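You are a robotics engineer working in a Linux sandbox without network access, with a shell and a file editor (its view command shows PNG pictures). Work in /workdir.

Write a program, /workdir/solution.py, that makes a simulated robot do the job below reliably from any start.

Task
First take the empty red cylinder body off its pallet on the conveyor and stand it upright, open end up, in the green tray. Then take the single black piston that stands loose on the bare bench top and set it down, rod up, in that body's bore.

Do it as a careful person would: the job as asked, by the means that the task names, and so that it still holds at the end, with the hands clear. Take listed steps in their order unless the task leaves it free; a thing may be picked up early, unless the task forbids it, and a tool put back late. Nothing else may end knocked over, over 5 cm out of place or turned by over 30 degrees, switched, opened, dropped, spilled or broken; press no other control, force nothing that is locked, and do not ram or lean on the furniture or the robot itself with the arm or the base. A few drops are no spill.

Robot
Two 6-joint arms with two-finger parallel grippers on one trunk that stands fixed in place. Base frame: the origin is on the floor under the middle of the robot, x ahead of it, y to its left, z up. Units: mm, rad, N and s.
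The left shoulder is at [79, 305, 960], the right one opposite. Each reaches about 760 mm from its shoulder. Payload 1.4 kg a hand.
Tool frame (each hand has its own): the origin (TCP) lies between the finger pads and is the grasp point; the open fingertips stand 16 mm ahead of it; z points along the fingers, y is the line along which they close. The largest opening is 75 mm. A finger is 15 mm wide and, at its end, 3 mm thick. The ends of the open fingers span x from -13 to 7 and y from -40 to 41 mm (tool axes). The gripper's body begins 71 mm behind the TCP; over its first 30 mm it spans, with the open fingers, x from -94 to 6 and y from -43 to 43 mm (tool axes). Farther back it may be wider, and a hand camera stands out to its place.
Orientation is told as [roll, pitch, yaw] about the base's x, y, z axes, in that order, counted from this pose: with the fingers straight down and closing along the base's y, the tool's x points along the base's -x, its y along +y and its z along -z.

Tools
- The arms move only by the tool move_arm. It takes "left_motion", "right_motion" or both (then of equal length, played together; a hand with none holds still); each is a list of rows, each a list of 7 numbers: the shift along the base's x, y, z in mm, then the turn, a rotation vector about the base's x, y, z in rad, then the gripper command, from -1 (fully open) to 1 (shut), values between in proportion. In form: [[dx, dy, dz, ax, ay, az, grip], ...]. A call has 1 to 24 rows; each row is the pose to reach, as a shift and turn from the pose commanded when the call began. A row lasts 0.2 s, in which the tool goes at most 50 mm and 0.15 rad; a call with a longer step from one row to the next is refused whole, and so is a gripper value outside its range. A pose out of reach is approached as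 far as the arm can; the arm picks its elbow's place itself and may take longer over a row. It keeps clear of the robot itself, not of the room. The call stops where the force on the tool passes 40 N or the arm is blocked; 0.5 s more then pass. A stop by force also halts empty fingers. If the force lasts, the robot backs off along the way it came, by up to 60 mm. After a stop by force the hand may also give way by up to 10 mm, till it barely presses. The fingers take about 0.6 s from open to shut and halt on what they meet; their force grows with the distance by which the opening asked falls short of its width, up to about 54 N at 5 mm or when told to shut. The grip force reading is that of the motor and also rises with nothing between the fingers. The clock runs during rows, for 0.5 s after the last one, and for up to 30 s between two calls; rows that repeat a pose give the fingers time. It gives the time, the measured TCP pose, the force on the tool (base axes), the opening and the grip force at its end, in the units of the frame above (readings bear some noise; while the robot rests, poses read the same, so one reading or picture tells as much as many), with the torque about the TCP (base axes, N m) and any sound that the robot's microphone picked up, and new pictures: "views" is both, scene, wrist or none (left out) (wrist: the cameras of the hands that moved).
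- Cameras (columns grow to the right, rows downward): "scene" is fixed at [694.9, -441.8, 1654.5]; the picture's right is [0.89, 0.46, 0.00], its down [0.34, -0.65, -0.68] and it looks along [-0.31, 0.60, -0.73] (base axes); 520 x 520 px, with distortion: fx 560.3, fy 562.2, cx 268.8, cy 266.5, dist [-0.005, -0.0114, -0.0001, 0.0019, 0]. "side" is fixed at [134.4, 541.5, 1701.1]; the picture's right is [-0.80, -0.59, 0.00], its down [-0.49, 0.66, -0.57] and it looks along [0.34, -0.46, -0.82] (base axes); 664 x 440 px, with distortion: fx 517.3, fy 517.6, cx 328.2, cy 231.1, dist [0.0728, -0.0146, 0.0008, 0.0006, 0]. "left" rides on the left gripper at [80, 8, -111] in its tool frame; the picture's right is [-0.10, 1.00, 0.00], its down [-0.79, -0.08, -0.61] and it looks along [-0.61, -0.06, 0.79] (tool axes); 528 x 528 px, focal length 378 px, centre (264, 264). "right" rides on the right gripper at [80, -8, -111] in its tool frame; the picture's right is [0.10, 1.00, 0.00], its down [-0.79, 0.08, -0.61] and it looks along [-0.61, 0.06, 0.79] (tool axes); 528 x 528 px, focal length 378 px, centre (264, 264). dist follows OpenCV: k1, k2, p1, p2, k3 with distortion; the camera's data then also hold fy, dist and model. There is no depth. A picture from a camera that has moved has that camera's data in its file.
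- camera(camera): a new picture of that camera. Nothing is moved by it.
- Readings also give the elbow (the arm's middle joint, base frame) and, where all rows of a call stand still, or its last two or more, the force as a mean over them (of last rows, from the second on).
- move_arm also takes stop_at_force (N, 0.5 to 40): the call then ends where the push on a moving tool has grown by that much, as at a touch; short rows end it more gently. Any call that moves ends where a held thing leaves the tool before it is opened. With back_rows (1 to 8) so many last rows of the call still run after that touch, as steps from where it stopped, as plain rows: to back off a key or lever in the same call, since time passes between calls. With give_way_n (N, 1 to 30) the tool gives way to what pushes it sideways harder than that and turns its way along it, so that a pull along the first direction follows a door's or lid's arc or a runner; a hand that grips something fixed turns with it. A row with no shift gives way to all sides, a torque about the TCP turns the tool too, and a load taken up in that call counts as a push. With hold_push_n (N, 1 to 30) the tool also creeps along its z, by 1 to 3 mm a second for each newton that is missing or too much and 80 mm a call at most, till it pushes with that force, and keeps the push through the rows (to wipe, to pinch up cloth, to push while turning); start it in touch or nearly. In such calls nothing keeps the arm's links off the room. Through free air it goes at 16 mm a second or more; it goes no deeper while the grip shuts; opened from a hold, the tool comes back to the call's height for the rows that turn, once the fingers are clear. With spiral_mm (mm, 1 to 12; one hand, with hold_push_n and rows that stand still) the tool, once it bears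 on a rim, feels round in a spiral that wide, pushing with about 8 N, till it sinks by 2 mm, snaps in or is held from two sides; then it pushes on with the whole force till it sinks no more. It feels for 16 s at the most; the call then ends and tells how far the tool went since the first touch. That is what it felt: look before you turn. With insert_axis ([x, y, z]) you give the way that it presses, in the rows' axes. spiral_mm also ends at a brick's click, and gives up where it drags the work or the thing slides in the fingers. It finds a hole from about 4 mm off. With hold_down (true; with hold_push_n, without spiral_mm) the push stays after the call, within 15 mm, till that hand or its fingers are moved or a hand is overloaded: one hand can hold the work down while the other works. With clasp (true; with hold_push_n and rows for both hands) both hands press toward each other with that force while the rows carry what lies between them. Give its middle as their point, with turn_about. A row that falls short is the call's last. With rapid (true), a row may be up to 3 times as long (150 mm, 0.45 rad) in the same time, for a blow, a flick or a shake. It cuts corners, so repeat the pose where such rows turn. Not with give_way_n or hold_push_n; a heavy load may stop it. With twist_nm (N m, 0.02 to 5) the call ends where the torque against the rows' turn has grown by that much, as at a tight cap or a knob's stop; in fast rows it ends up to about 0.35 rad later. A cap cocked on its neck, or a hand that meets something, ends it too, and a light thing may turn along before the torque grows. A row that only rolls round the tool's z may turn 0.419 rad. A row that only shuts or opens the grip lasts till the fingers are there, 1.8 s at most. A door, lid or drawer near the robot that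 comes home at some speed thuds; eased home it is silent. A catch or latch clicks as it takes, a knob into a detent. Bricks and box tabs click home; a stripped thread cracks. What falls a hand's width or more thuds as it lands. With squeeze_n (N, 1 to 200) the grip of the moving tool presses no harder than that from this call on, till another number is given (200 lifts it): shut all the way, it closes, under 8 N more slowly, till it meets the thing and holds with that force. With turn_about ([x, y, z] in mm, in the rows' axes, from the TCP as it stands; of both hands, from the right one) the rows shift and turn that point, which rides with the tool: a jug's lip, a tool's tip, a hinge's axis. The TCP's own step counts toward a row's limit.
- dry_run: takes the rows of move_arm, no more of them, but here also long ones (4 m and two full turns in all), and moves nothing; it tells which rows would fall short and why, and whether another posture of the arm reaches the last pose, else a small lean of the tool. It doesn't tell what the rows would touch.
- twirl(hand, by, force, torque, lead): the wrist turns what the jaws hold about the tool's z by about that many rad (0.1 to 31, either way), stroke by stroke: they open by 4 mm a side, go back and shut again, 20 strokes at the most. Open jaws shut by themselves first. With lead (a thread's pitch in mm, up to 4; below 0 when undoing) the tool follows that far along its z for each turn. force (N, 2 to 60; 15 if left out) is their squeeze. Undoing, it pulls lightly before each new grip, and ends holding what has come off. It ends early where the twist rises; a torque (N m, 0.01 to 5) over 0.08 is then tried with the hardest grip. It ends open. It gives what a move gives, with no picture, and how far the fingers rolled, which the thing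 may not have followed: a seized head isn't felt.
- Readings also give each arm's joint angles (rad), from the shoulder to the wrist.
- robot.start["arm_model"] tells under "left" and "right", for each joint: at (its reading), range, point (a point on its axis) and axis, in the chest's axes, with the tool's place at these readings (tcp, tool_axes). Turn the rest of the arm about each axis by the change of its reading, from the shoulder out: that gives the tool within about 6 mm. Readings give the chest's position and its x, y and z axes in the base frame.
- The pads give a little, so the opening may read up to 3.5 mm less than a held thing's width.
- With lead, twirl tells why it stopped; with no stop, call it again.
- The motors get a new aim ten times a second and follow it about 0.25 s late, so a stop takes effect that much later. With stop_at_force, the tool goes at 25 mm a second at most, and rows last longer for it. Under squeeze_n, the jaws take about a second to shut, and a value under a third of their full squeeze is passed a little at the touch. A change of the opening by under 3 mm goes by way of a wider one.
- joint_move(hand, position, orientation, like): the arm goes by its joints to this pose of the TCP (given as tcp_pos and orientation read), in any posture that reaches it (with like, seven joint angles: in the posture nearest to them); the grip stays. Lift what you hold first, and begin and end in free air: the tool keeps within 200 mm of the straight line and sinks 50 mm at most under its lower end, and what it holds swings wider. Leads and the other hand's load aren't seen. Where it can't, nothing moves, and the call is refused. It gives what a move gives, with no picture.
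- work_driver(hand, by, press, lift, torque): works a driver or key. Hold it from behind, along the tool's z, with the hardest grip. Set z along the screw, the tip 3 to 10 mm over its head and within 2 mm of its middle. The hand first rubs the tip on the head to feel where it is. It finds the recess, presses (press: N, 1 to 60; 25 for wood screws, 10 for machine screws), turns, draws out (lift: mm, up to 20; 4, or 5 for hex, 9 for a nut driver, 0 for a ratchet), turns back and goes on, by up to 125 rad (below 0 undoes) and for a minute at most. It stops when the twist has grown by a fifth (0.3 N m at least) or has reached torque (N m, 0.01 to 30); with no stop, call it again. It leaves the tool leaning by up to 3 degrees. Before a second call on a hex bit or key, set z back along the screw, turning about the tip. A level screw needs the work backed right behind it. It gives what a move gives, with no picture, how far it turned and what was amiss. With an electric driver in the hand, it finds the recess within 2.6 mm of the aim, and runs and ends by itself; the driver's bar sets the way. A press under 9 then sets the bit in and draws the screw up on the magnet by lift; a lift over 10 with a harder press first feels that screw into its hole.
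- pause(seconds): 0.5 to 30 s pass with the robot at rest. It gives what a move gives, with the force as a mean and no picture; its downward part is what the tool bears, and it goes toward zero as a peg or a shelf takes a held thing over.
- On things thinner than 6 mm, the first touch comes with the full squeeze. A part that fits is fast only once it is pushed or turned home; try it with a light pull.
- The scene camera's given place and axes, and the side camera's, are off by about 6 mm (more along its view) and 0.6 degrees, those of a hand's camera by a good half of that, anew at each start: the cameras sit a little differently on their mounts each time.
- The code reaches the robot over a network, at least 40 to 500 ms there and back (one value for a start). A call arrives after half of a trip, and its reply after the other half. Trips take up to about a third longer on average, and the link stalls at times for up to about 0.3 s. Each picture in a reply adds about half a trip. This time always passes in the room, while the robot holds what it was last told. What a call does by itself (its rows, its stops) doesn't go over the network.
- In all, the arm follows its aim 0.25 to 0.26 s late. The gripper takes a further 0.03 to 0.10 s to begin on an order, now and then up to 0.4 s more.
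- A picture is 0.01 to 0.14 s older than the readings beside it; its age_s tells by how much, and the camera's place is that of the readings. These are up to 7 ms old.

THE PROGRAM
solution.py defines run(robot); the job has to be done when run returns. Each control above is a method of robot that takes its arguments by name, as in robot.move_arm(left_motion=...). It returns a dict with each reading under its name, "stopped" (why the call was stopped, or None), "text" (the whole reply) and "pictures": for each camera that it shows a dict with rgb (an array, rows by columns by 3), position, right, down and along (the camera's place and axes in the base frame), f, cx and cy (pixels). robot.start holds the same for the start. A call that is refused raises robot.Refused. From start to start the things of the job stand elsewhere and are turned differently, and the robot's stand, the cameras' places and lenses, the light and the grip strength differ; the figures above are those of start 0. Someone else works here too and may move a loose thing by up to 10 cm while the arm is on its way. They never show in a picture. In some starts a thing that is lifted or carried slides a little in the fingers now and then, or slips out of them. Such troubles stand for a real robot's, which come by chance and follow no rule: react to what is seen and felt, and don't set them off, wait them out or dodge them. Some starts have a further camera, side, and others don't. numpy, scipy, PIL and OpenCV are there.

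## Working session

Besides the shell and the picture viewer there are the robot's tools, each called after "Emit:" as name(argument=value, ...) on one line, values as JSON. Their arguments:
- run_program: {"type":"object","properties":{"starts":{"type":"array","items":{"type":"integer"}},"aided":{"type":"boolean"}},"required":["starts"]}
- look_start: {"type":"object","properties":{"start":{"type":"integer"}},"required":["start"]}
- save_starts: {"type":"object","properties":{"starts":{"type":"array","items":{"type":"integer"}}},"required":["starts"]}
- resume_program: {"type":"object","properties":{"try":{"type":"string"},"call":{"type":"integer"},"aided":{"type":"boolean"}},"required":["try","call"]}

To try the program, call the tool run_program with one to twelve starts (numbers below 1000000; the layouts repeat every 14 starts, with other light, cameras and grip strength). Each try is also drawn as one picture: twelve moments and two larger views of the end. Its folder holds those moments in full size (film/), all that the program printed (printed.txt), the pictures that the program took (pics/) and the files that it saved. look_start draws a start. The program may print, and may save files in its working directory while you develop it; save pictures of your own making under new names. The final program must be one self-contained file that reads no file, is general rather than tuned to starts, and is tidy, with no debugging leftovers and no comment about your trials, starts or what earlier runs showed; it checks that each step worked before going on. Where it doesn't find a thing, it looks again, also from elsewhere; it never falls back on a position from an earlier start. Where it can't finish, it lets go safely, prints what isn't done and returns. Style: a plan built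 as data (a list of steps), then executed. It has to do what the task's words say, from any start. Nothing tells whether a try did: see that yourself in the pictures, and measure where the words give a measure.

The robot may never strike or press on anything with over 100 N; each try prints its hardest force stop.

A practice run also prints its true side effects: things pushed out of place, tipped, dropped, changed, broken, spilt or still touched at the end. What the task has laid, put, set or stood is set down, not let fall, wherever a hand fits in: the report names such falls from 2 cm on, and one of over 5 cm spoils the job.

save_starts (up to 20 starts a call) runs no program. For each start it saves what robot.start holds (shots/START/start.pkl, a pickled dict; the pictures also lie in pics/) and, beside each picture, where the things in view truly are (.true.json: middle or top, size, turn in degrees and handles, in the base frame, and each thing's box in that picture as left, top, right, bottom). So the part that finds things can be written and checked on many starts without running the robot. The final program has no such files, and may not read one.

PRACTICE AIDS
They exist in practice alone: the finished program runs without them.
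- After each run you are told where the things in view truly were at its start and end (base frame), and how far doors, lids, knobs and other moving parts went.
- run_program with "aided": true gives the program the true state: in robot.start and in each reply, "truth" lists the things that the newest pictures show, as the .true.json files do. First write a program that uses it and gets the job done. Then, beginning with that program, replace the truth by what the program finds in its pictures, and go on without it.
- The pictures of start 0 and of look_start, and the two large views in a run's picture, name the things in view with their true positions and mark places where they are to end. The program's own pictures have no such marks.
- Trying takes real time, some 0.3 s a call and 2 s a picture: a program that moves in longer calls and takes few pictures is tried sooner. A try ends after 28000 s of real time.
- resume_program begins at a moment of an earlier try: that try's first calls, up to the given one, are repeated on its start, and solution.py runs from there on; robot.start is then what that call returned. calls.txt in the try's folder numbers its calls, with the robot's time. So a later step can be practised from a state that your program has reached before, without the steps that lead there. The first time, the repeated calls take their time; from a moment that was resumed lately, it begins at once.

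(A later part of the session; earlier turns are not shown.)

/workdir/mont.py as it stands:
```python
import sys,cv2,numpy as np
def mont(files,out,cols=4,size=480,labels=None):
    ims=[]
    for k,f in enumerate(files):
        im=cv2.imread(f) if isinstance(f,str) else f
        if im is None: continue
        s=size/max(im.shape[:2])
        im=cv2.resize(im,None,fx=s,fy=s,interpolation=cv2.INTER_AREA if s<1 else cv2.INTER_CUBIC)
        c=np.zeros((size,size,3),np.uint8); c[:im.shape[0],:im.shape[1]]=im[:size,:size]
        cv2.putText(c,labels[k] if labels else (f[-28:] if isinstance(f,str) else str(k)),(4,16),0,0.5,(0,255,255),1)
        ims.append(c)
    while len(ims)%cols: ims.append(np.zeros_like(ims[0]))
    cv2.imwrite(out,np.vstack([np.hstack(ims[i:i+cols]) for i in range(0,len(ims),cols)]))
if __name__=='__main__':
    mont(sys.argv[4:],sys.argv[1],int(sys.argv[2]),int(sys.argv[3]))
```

View /workdir/v/a.png

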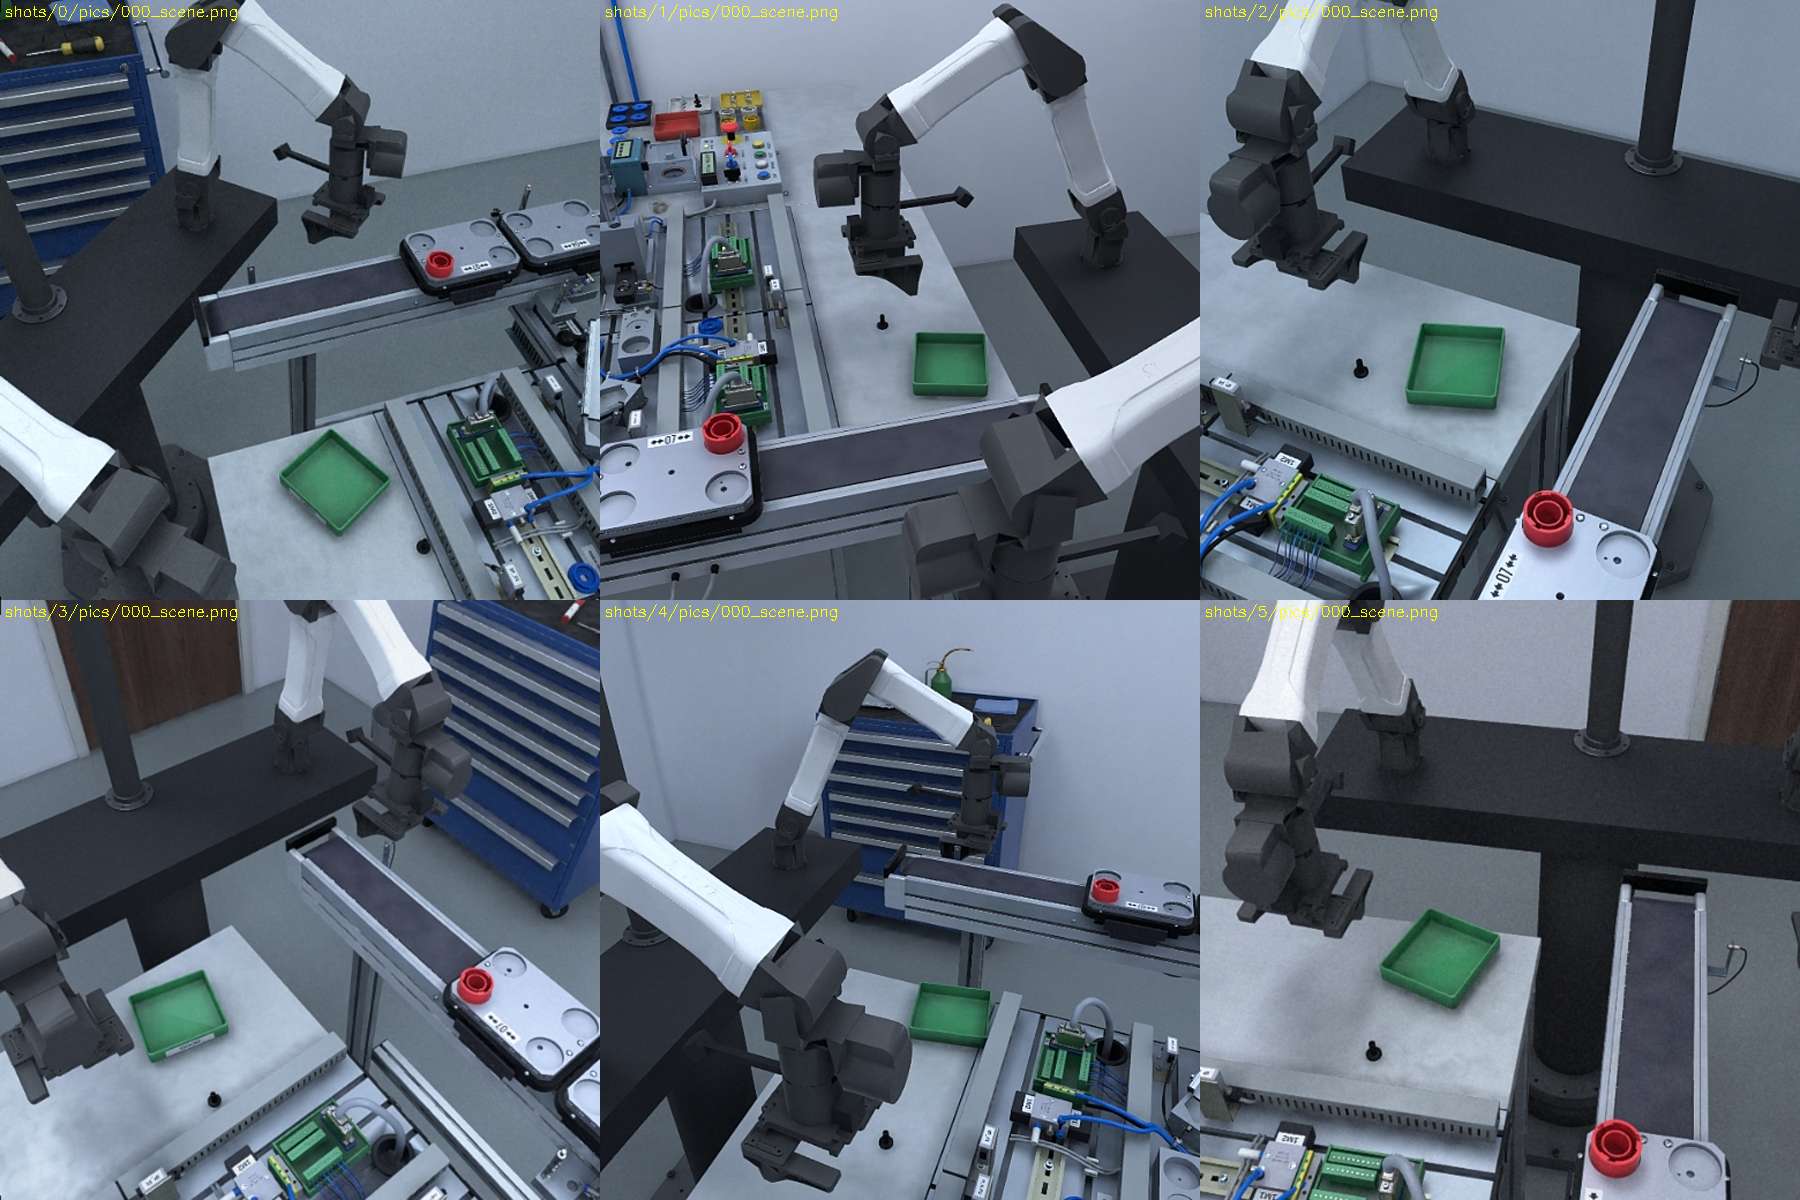

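View /workdir/v/b.png

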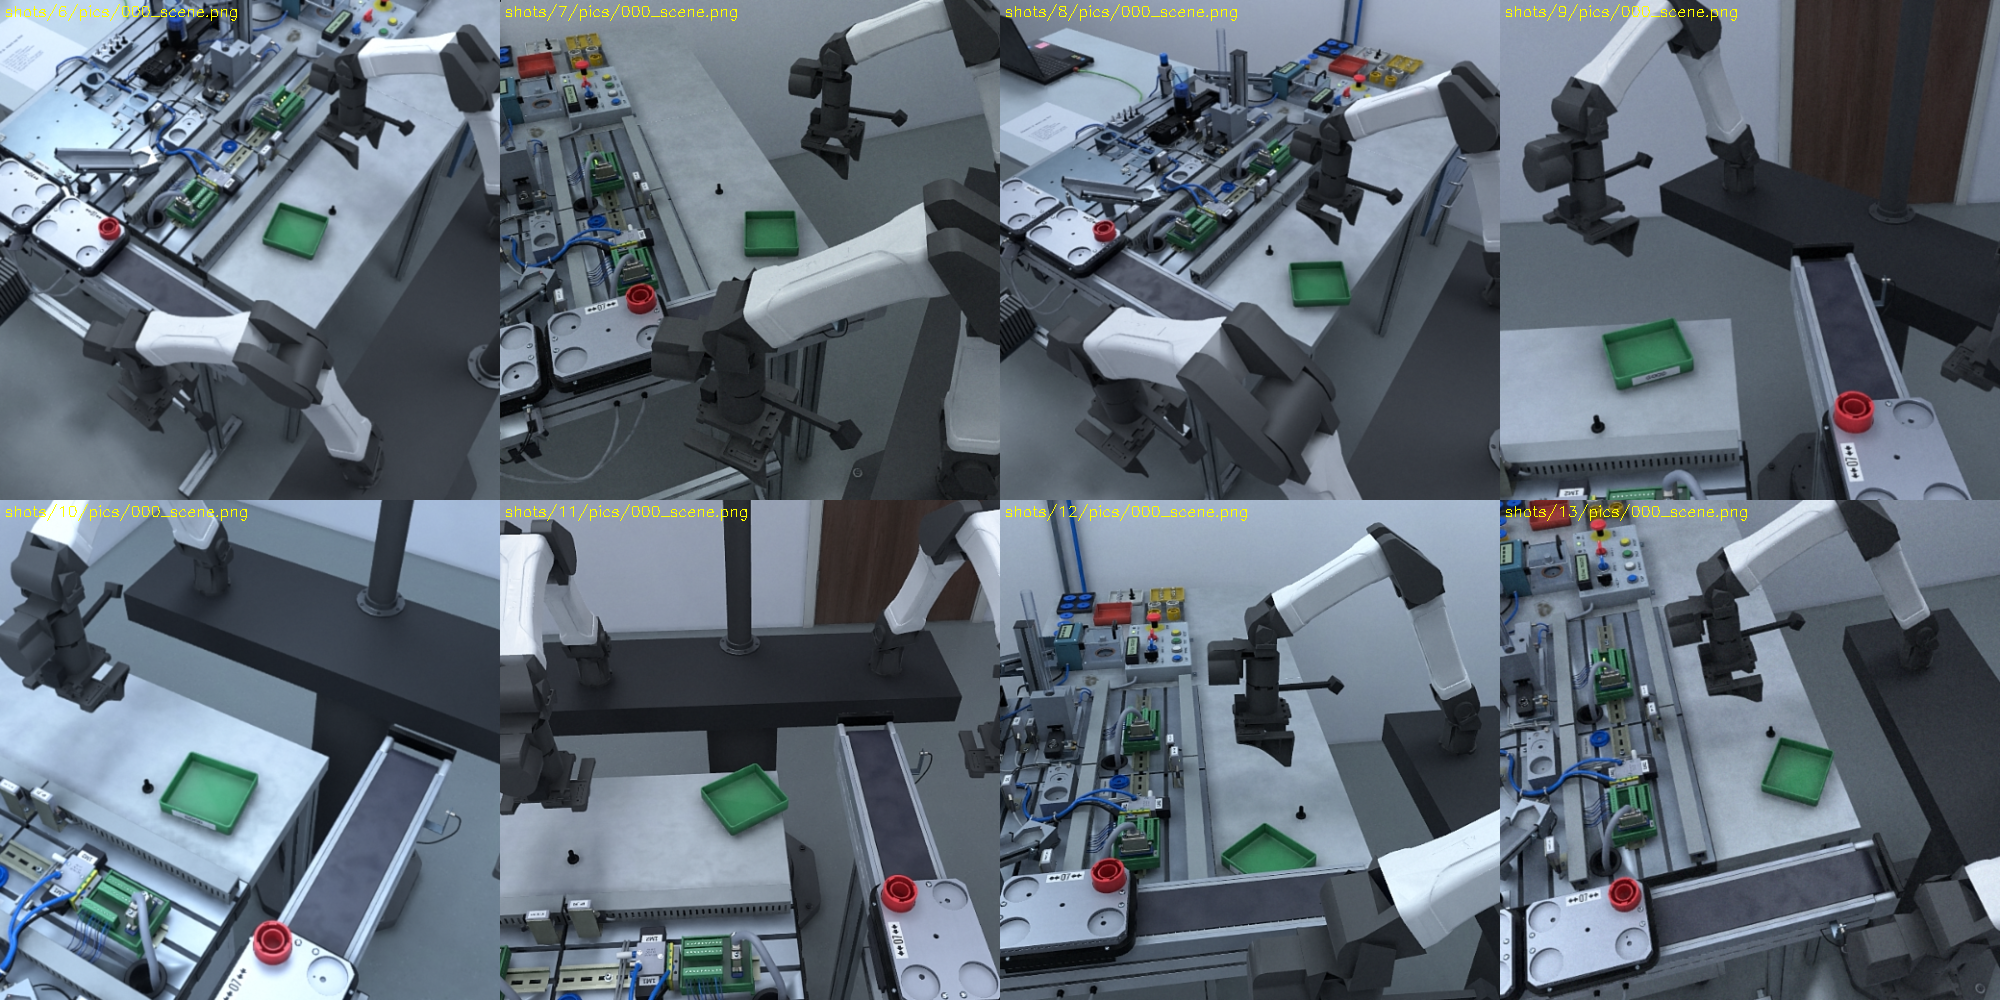

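```bash
cd /workdir && cat > crop.py <<'E'
import cv2,json,numpy as np
from mont import mont
ims=[]
for i in (2,5,9,19):
    im=cv2.imread(f'shots/{i}/pics/000_scene.png')
    t=json.load(open(f'shots/{i}/pics/000_scene.true.json'))['things']
    for o in t:
        if o['name'] in('wide-bore cylinder body','wide piston'):
            b=o['box'];cx=(b[0]+b[2])//2;cy=(b[1]+b[3])//2;r=32 if 'body' in o['name'] else 16
            ims.append(im[cy-r:cy+r,cx-r:cx+r])
ims.append(cv2.imread('shots/1/pics/000_scene.png')[80:270,165:355])
ims.append(cv2.imread('shots/12/pics/000_scene.png')[100:290,200:390])
ims.append(cv2.imread('shots/9/pics/000_scene.png')[70:280,0:210])
ims.append(cv2.imread('shots/7/pics/000_scene.png')[270:510,150:390])
mont(ims,'v/a.png',4,400)
E
python3 crop.py
```

```text
(no output)
```

View /workdir/v/a.png

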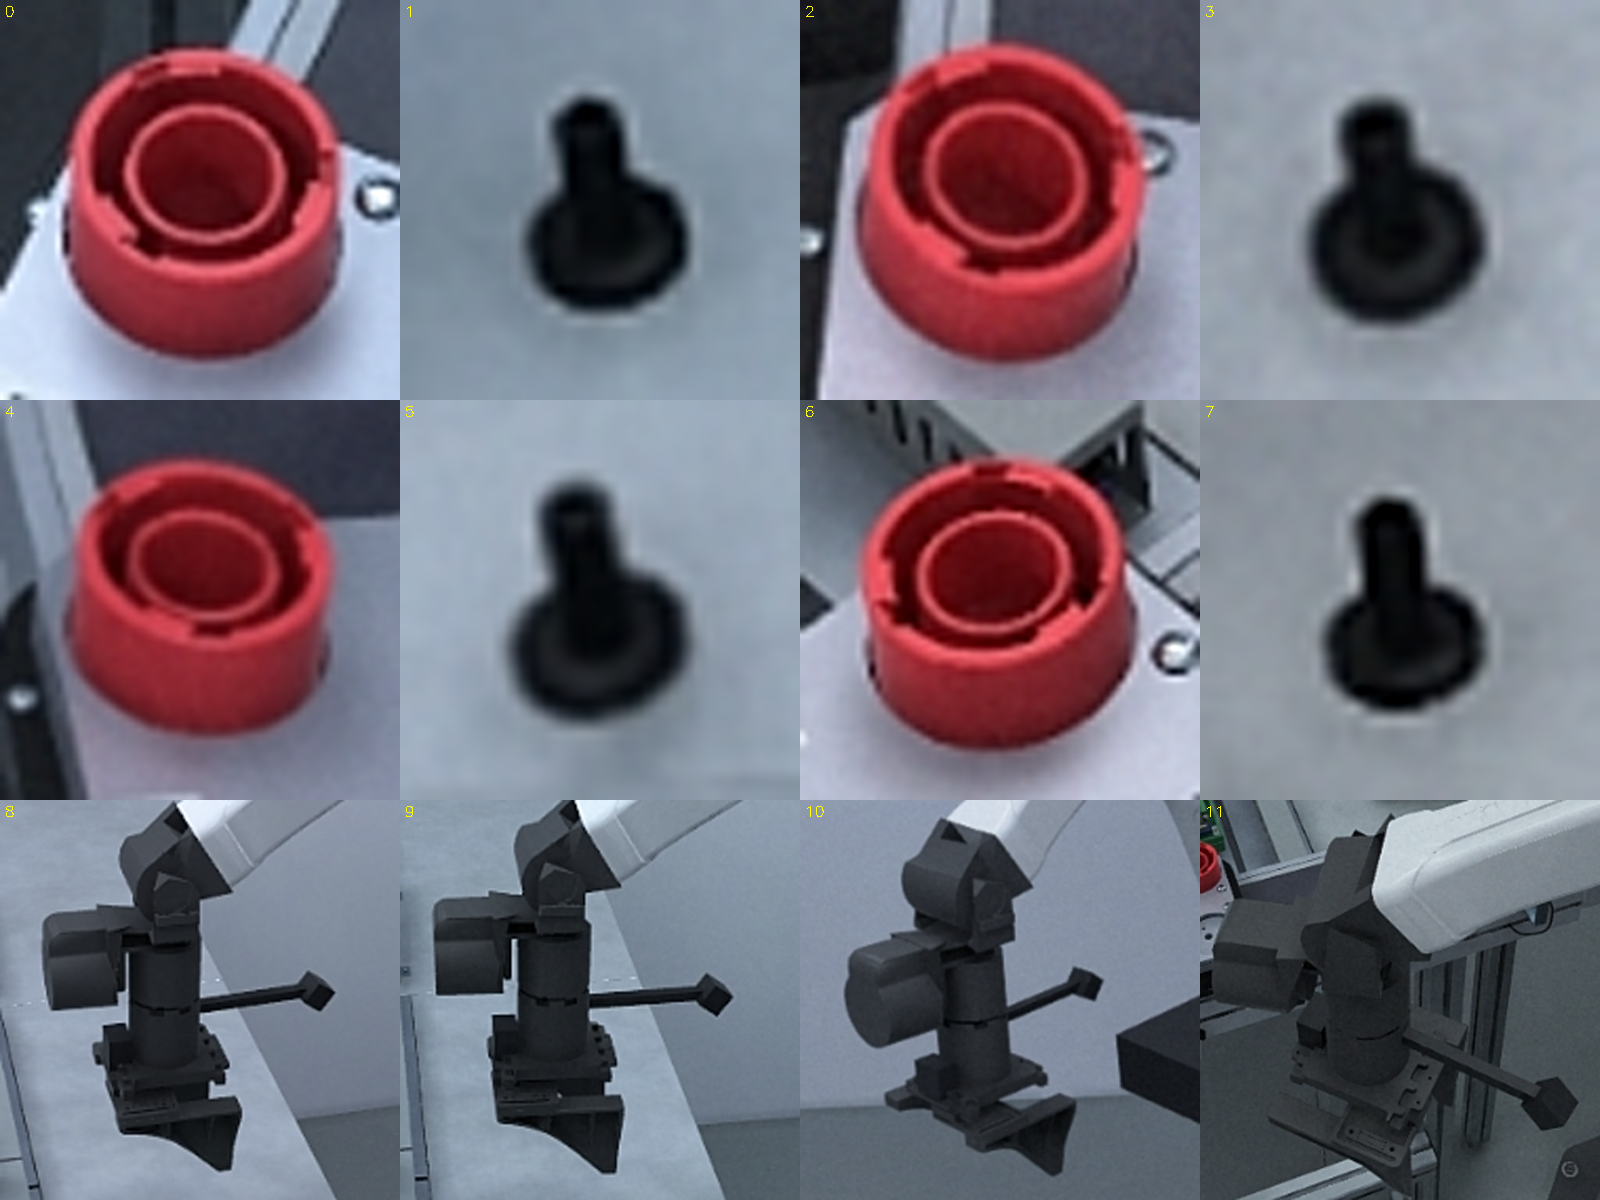

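```bash
cd /workdir && cat > lib0.py <<'E'
import numpy as np, pickle, cv2
from scipy.spatial.transform import Rotation as Rot
from scipy.optimize import least_squares
np.set_printoptions(precision=2, suppress=True, linewidth=160)
R0=np.diag([-1.,1,-1])
def rv(v): return Rot.from_rotvec(v).as_matrix()
def lg(R): return Rot.from_matrix(R).as_rotvec()
def ori(az,tilt): return rv([0,0,az])@rv([0,-tilt,0])@R0
def fk(m,q,chest=np.array([0,0,960.]),pts=False):
    R=np.eye(3);t=np.zeros(3);P=[]
    for a,p,ax,qq in zip(m['at'],m['point'],m['axis'],q):
        p=np.array(p);P.append(R@p+t+chest)
        Rj=rv(np.array(ax)*(qq-a))
        t=t+R@(p-Rj@p);R=R@Rj
    out=(R@np.array(m['tcp'])+t+chest, R@np.array(m['tool_axes']).T)
    return out+(P,) if pts else out
def ik(m,p,R,q0=None):
    idx=[0,1,3,4,5,6];rg=np.array(m['range'])[idx]
    def f(x):
        q=np.zeros(7);q[idx]=x
        a,B=fk(m,q)
        return np.r_[a-p,200*lg(B@R.T)]
    r=least_squares(f,np.array(m['at'] if q0 is None else q0)[idx],bounds=(rg[:,0],rg[:,1]))
    q=np.zeros(7);q[idx]=r.x
    return q,np.linalg.norm(r.fun)
class Rig:
    def __init__(s,robot):
        s.r=robot;s.last=robot.start;s.log=[]
        s.cmd={h:s.pose(h) for h in('left','right')}
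        s.grip={h:-1. for h in s.cmd}
        s.rec('start',robot.start)
    def rec(s,tag,rep):
        s.log.append(dict(tag=tag,rep=rep,cmd=dict(s.cmd),grip=dict(s.grip)))
        if 'left_tcp_pos' in rep: s.last=rep
    def pose(s,h):
        return np.array(s.last[h+'_tcp_pos'],float),Rot.from_euler('xyz',s.last[h+'_orientation']).as_matrix()@R0
    def go(s,h,p=None,R=None,grip=None,step=35,astep=0.12,hold=0,tag='',**kw):
        p0,Ra=s.cmd[h]
        p=p0 if p is None else np.array(p,float);R=Ra if R is None else R
        if grip is not None: s.grip[h]=grip
        d=p-p0;w=lg(R@Ra.T)
        n=int(max(1,np.ceil(np.linalg.norm(d)/step),np.ceil(np.linalg.norm(w)/astep)))
        n=min(n,24-hold)
        rows=[[*(d*k/n),*(w*k/n),s.grip[h]] for k in list(range(1,n+1))+[n]*hold]
        rows=[[float(x) for x in r] for r in rows]
        rep=s.r.move_arm(**{h+'_motion':rows},**kw)
        s.cmd[h]=(p,R);s.rec(tag,rep)
        a,B=s.pose(h)
        print(len(s.log)-1,tag,h,'t',rep['time'],'cmd',p,'err',a-p,np.degrees(lg(B@R.T)),'F',rep[h+'_force'],'gap',rep[h+'_finger_gap'],rep[h+'_grip_force'],rep['stopped'] or '')
        if rep['stopped']: s.cmd[h]=(a,B)
        return rep
    def cam(s,c,tag=''):
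        rep=s.r.camera(camera=c);s.rec(tag,rep);return rep
    def save(s):
        pickle.dump(s.log,open('log.pkl','wb'))
def thing(rep,name):
    return [t for t in rep['truth'] if name in t['name']][0]
SH={'left':np.array([60,300.]),'right':np.array([60,-300.])}
def azim(h,p): d=np.array(p[:2])-SH[h]; return np.arctan2(d[1],d[0])
E
cat > reach.py <<'E'
from lib0 import *
s=pickle.load(open('shots/0/start.pkl','rb'));M=s['arm_model']
for h,p in [('left',(539,282,978)),('left',(681,68,978)),('left',(681,218,978)),('left',(731,68,978)),('left',(731,68,1030)),('right',(668,-56,812)),('right',(521,-29,830)),('right',(488,45,830)),('left',(503,-105,812))]:
    for t in range(0,90,2):
        q,e=ik(M[h],np.array(p,float),ori(azim(h,p),np.radians(t)))
        if e<0.2: print(h,p,t,q);break
E
python3 reach.py
cat > e1.py <<'E'
def run(robot):
    g=Rig(robot)
    try:
        print(robot.start['truth'])
        b=np.array(thing(robot.start,'cylinder body')['centre']);pi=np.array(thing(robot.start,'piston')['centre'])
        rep=g.go('right',tag='still');print(rep['text']);print(list(rep))
        p,R=g.cmd['left']
        g.go('left',[p[0],p[1],1060],ori(0,0.2))
        Rb=ori(azim('left',b),np.radians(56))
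        g.go('left',b+[0,0,90]-Rb[:,2]*30,Rb,views='both')
        g.go('left',b+[0,0,50]-Rb[:,2]*10,Rb,views='both')
        g.go('left',b+[0,0,30],Rb,views='both')
        g.go('right',[pi[0],pi[1],900],ori(azim('right',pi),0),views='both')
        g.go('right',[pi[0],pi[1],860],views='wrist')
        g.go('right',[pi[0],pi[1],838],views='both')
        g.go('right',[pi[0],pi[1],880],grip=1,hold=3,views='both')
        g.go('right',grip=0.8,hold=3,views='wrist')
        g.go('right',grip=0,hold=3,views='wrist')
        rep=g.cam('right');print(rep['text'],list(rep))
    finally: g.save()
E
cat lib0.py e1.py > solution.py
```

```text
left (539, 282, 978) 16 [ 0.04  0.85  0.    0.6   1.41  1.57 -0.  ]
left (681, 68, 978) 54 [ 0.36  1.07  0.    0.47  0.66  1.57 -0.  ]
left (681, 218, 978) 46 [ 0.13  1.01  0.    0.49  0.84  1.57 -0.  ]
left (731, 68, 978) 66 [ 0.33  1.15  0.    0.48  0.37  1.57 -0.  ]
left (731, 68, 1030) 72 [ 0.33  1.05  0.    0.55  0.29  1.57 -0.  ]
right (668, -56, 812) 42 [ 0.38  1.31  0.    0.53  0.56  1.57 -0.  ]
right (521, -29, 830) 14 [ 0.53  1.22  0.    0.49  1.18  1.57 -0.  ]
right (488, 45, 830) 18 [ 0.68  1.2   0.    0.56  1.08  1.57 -0.  ]
left (503, -105, 812) 28 [ 0.74  1.3   0.    0.45  0.9   1.57 -0.  ]
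```

Emit:
run_program(starts=[4], aided=true)

```text
start 4: the program ran to its end; ended at 19 s after 12 calls; force stops 0; side effects: none; picture: runs/002_start4/film.png
truly, at the start (base frame, mm): wide-bore cylinder body middle [681.0, 218.0, 972.0], turned 10.0 degrees; good tray top [488.0, 45.0, 793.0], turned -170.0 degrees; wide piston middle [474.0, -201.0, 801.0], turned 155.0 degrees; pallet body bore top [681.0, 218.0, 962.0], turned -90.0 degrees; fallen cylinder cap middle [716.0, -212.0, 795.0], turned -70.0 degrees; parts tray middle [488.0, 45.0, 802.0], turned -170.0 degrees; workpiece pallet middle [734.0, 250.0, 947.0], turned -90.0 degrees
truly, at the end (base frame, mm): wide-bore cylinder body middle [681.0, 218.0, 972.0], turned 10.0 degrees; good tray top [488.0, 45.0, 793.0], turned -170.0 degrees; wide piston middle [474.0, -201.0, 801.0], turned 155.0 degrees; pallet body bore top [681.0, 218.0, 962.0], turned -90.0 degrees; workpiece pallet middle [734.0, 250.0, 947.0], turned -90.0 degrees; workpiece pallet middle [908.0, 250.0, 947.0], turned -90.0 degrees; fallen cylinder cap middle [716.0, -212.0, 795.0], turned -70.0 degrees; parts tray middle [488.0, 45.0, 802.0], turned -170.0 degrees; right clamp knob middle [920.0, 92.0, 805.0], turned to 0.0 degrees (shut 0.0, open 90.0); coil spring middle [855.0, -323.0, 819.0], turned -90.0 degrees; spring shuttle middle [855.0, -364.0, 810.0], slid to 0.0 (shut 0.0, open 69.0)
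truly, parts that move: right clamp knob turns from 0 (shut) to 90 (open) degrees: 0 at the start, 0 to 0 on the way, 0 at the end; spring shuttle slides from 0 (shut) to 69 (open) mm: 0 at the start, 0 to 0 on the way, 0 at the end
3] gap 74.9 0.0 
time: 0.9
left_tcp_pos: [378.0, 407.7, 885.6]
left_orientation: [0.005, 0.0, -0.01]
left_force: [0.7, 0.5, -0.3]
left_mean force: [-0.06, -0.33, 0.14]
left_torque: [0.0, -0.02, 0.04]
left_finger_gap: 74.9
left_grip_force: 0.1
left_joint angles: [-0.286, 0.454, 0.0, 1.644, 1.044, 1.576, -0.297]
left_elbow: [190.1, 337.9, 1197.0]
right_tcp_pos: [397.4, -299.3, 884.7]
right_orientation: [0.005, -0.002, 0.007]
right_force: [0.8, -1.3, 0.3]
right_mean force: [-0.14, 0.26, 0.37]
right_torque: [-0.01, 0.0, -0.03]
right_finger_gap: 74.9
right_grip_force: 0.0
right_joint angles: [0.0, 0.466, 0.0, 1.628, 1.044, 1.564, -0.007]
right_elbow: [199.0, -300.0, 1196.0]
right joints allow a turn about the tool's z of: [2.094, -2.094]
chest position: [-0.1, -0.2, 960.0]
chest axes: [[1.0, 0.0, 0.0], [0.0, 1.0, 0.0], [0.0, 0.0, 1.0]]
['stopped', 'text', 'time', 'left_tcp_pos', 'left_orientation', 'left_force', 'left_mean force', 'left_torque', 'left_finger_gap', 'left_grip_force', 'left_joint angles', 'left_elbow', 'right_tcp_pos', 'right_orientation', 'right_force', 'right_mean force', 'right_torque', 'right_finger_gap', 'right_grip_force', 'right_joint angles', 'right_elbow', "right joints allow a turn about the tool's z of", 'chest position', 'chest axes', 'truth', 'pictures']
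2  left t 2.6 cmd [ 377.9  407.9 1060. ] err [ 0.7 -0.4 -4.1] [ 0.    0.57 -0.11] F [4.7, -0.1, 2.6] gap 74.9 0.0 
3  left t 5.4 cmd [ 656.34  221.26 1078.78] err [-2.24  1.64  2.52] [ 0.08  0.13 -0.4 ] F [-12.5, 1.6, -6.0] gap 74.9 0.0 
4  left t 6.7 cmd [ 672.78  219.09 1027.59] err [-0.88  1.51  9.11] [ 0.04 -0.62 -0.08] F [-2.0, 1.4, 1.5] gap 74.9 0.0 
5  left t 7.9 cmd [ 681.  218. 1002.] err [-1.   1.3  6.7] [ 0.05 -0.33 -0.13] F [-5.7, 1.8, -1.1] gap 74.9 0.1 
6  right t 9.7 cmd [ 474. -201.  900.] err [0.6 0.5 3.3] [ 0.2  -0.36 -0.04] F [1.9, 0.1, 0.2] gap 74.9 0.0 
7  right t 11.2 cmd [ 474. -201.  860.] err [2.4 0.5 7.1] [ 0.32 -0.87 -0.16] F [0.1, 0.1, 2.4] gap 74.9 0.0 
8  right t 12.2 cmd [ 474. -201.  838.] err [1.9 0.4 5.2] [ 0.27 -0.64 -0.16] F [1.5, 0.5, 1.9] gap 74.9 0.0 
9  right t 14.1 cmd [ 474. -201.  880.] err [-2.6 -0.6 -9.2] [-0.11  0.97 -0.16] F [0.1, 0.0, -2.6] gap 0.0 41.5 
10  right t 16.1 cmd [ 474. -201.  880.] err [-1.7 -0.7 -6.7] [-0.1   0.92 -0.16] F [-0.1, -0.1, -2.3] gap 8.0 0.1 
11  right t 17.9 cmd [ 474. -201.  880.] err [-1.2 -0.7 -6.7] [-0.07  0.81 -0.1 ] F [2.8, 0.6, -0.7] gap 37.1 0.0 
taken ['stopped', 'text', 'taken', 'truth', 'pictures']
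```

```bash
cd /workdir && ls runs/002_start4 runs/002_start4/*/ && cat runs/002_start4/calls.txt | cut -c1-200; head -c 1500 runs/002_start4/printed.txt; python3 mont.py v/a.png 3 600 runs/002_start4/pics/*_left.png runs/002_start4/pics/*_right.png
```

```text
runs/002_start4:
calls.txt
film
film.png
log.pkl
pics
printed.txt
solution.py

runs/002_start4/film/:
00_0s.png
01_5s.png
02_5s.png
03_7s.png
04_8s.png
05_8s.png
06_10s.png
07_10s.png
08_12s.png
09_14s.png
10_14s.png
11_19s.png

runs/002_start4/pics/:
000_left.json
000_left.png
000_right.json
000_right.png
000_scene.json
000_scene.png
000_side.json
000_side.png
003_left.json
003_left.png
003_scene.json
003_scene.png
004_left.json
004_left.png
004_scene.json
004_scene.png
005_left.json
005_left.png
005_scene.json
005_scene.png
006_right.json
006_right.png
006_scene.json
006_scene.png
007_right.json
007_right.png
008_right.json
008_right.png
008_scene.json
008_scene.png
009_right.json
009_right.png
009_scene.json
009_scene.png
010_right.json
010_right.png
011_right.json
011_right.png
012_right.json
012_right.png
1 0.9 s move_arm
2 2.6 s move_arm
3 5.4 s move_arm
4 6.7 s move_arm
5 7.9 s move_arm
6 9.7 s move_arm
7 11.2 s move_arm
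8 12.2 s move_arm
9 14.1 s move_arm
10 16.1 s move_arm
11 17.9 s move_arm
12 18.3 s camera
[{'name': 'wide-bore cylinder body', 'centre': [681.0, 218.0, 972.0], 'size': [40.0, 40.0, 25.0], 'yaw': 10.0, 'tilt': 0, 'foot_top_z': [959.0, 984.0]}, {'name': 'good tray', 'top': [488.0, 45.0, 793.0], 'size': [112.0, 102.0], 'yaw': -170.0}, {'name': 'wide piston', 'centre': [474.0, -201.0, 801.0], 'size': [19.0, 19.0, 23.0], 'yaw': 155.0, 'tilt': 0, 'foot_top_z': [790.0, 813.0]}, {'name': 'pallet body bore', 'top': [681.0, 218.0, 962.0], 'size': [20.0, 20.0], 'yaw': -90.0}, {'name': 'fallen cylinder cap', 'centre': [716.0, -212.0, 795.0], 'size': [40.0, 40.0, 10.0], 'yaw': -70.0, 'tilt': 180, 'foot_top_z': [790.0, 800.0]}, {'name': 'parts tray', 'centre': [488.0, 45.0, 802.0], 'size': [120.0, 110.0, 25.0], 'yaw': -170.0, 'tilt': 0, 'foot_top_z': [790.0, 815.0]}, {'name': 'workpiece pallet', 'centre': [734.0, 250.0, 947.0], 'size': [125.0, 171.0, 36.0], 'yaw': -90.0, 'tilt': 0, 'foot_top_z': [929.0, 965.0]}]
1 still right t 0.9 cmd [ 397.4 -299.3  884.7] err [0. 0. 0.] [0. 0. 0.] F [0.8, -1.3, 0.3] gap 74.9 0.0 
time: 0.9
left_tcp_pos: [378.0, 407.7, 885.6]
left_orientation: [0.005, 0.0, -0.01]
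left_force: [0.7, 0.5, -0.3]
left_mean force: [-0.06, -0.33, 0.14]
left_torque: [0.0, -0.02, 0.04]
left_finger_gap: 74.9
left_grip_force: 0.1
left_joint angles: [-0.286, 0.454, 0.0, 1.644, 1.044, 1.576, -0.297]
left_elbow: [190.1, 337.9, 1197.0]
right_tcp_pos: [397.4, -299.3, 884.7]
right_orientation: [0.005, -0.002, 0.007]
right_force: [0.8, -1.3, 0.3]
right_mean force: [-0.14, 0.26
```

View /workdir/v/a.png

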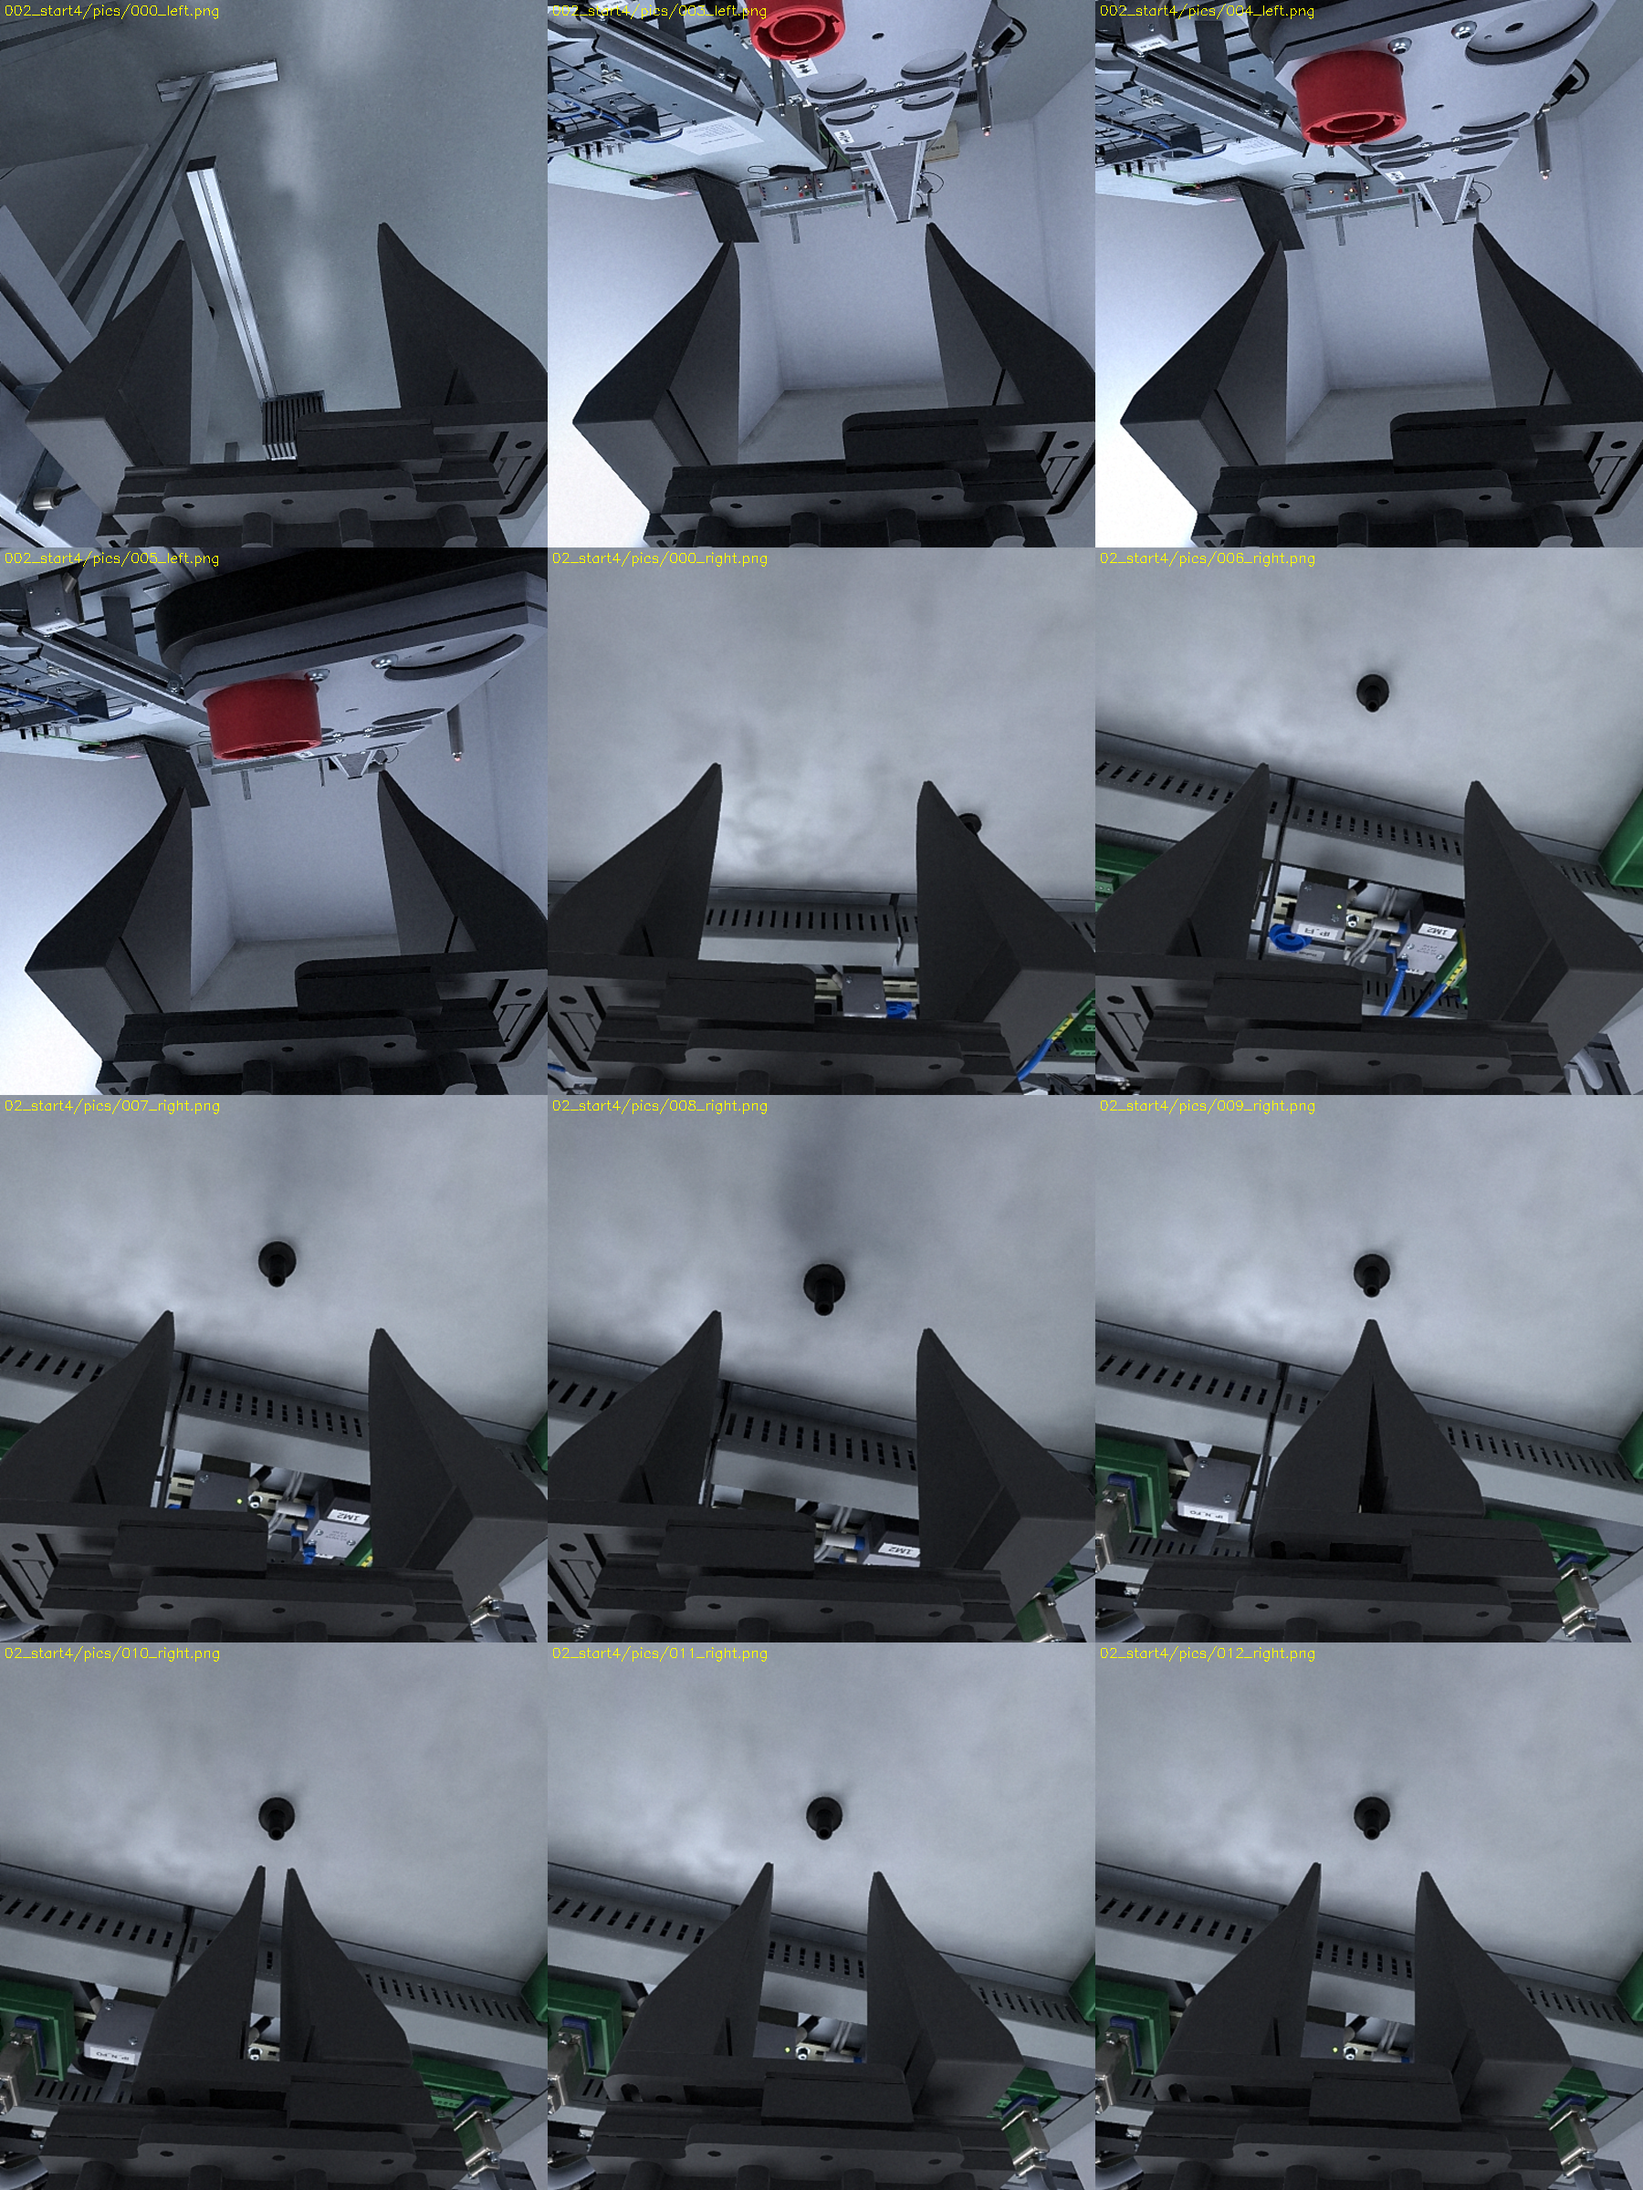

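View /workdir/runs/002_start4/film.png

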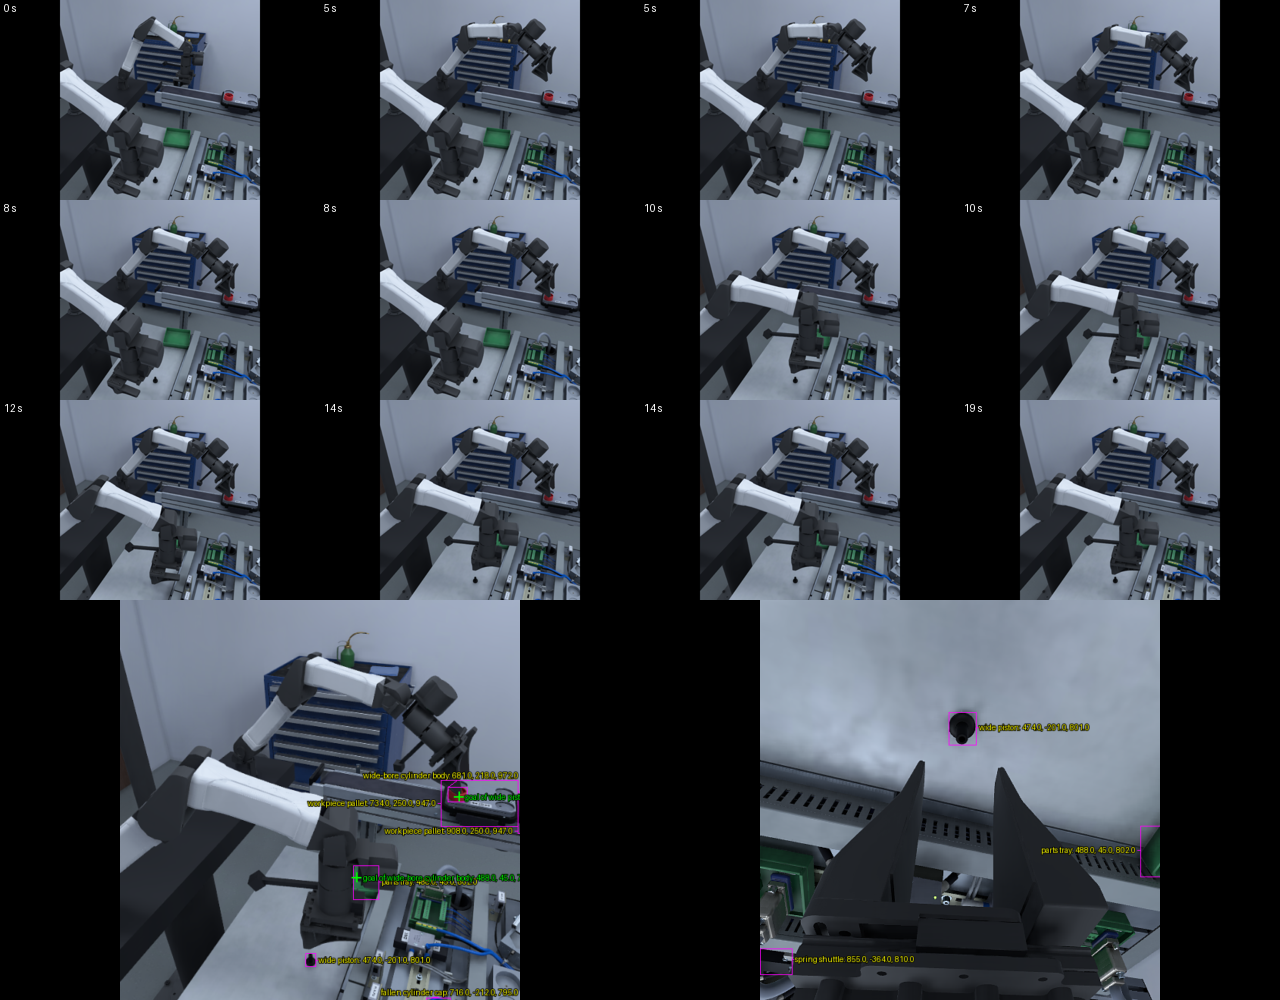

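```bash
cd /workdir && cat > viz.py <<'E'
from lib0 import *
from mont import mont
def camR(p): return np.array([p['right'],p['down'],p['along']]).T
def proj(p,X):
    c=(np.atleast_2d(X)-p['position'])@camR(p);x=c[:,0]/c[:,2];y=c[:,1]/c[:,2]
    if 'dist' in p:
        k1,k2,p1,p2,k3=p['dist'];r=x*x+y*y;g=1+k1*r+k2*r*r+k3*r**3
        x,y=x*g+2*p1*x*y+p2*(r+2*x*x),y*g+p1*(r+2*y*y)+2*p2*x*y
    return np.c_[p['f']*x+p['cx'],p.get('fy',p['f'])*y+p['cy']]
def circ(c,r,n=60):
    a=np.linspace(0,2*np.pi,n);return np.array(c)+np.c_[r*np.cos(a),r*np.sin(a),0*a]
def zoom(p,c,r,size=500,curves=(),gam=1,dots=()):
    s=size/(2*r);M=np.array([[s,0,-(c[0]-r)*s],[0,s,-(c[1]-r)*s]])
    rgb=p['rgb'] if isinstance(p,dict) else p
    im=cv2.warpAffine(np.ascontiguousarray(rgb[...,::-1]),M,(size,size),flags=cv2.INTER_CUBIC)
    im=(255*(im/255.)**gam).astype(np.uint8)
    for u in curves:
        cv2.polylines(im,[((u*s+M[:,2])*16).astype(np.int32)],False,(0,255,0),1,cv2.LINE_AA,4)
    for k,u in enumerate(dots):
        for x in np.atleast_2d(u):
            if np.isfinite(x).all(): cv2.circle(im,tuple(((x*s+M[:,2])*16).astype(int)),20,[(0,255,255),(255,255,0),(255,0,255)][k%3],-1,cv2.LINE_AA,4)
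    return im
E
cat > a1.py <<'E'
from viz import *
L=pickle.load(open('runs/002_start4/log.pkl','rb'))
ims=[]
for k in (3,4,5):
    p=L[k]['rep']['pictures']['left']
    cs=[proj(p,circ([681,218,z],r)) for z,r in((959,20),(984,20),(984,10))]
    ims.append(zoom(p,cs[1].mean(0),90,curves=cs,gam=.7))
for k in (6,8,10):
    p=L[k]['rep']['pictures']['right']
    cs=[proj(p,circ([474,-201,z],r)) for z,r in((790,9.5),(813,3.5))]
    ims.append(zoom(p,cs[1].mean(0),50,curves=cs,gam=.5))
mont(ims,'v/a.png',3,500)
for h,k in(('left',3),('right',8)):
    r=L[k]['rep'];p=r['pictures'][h];R=Rot.from_euler('xyz',r[h+'_orientation']).as_matrix()@R0
    np.set_printoptions(precision=4)
    print(R.T@(p['position']-r[h+'_tcp_pos']),R.T@camR(p))
    print(fk(L[0]['rep']['arm_model'][h],r[h+'_joint angles'])[0],r[h+'_tcp_pos'])
E
python3 a1.py
```

```text
[  80.4441    7.8782 -110.9739] [[-0.0961 -0.7868 -0.6095]
 [ 0.9953 -0.0766 -0.0581]
 [-0.0011 -0.6123  0.7906]]
[ 654.078   223.0279 1081.2998] [654.1, 222.9, 1081.3]
[  80.1872   -7.7483 -111.286 ] [[ 0.0999 -0.7861 -0.61  ]
 [ 0.9949  0.0794  0.0607]
 [ 0.0007 -0.613   0.7901]]
[ 475.7816 -200.6046  843.196 ] [475.9, -200.6, 843.2]
```

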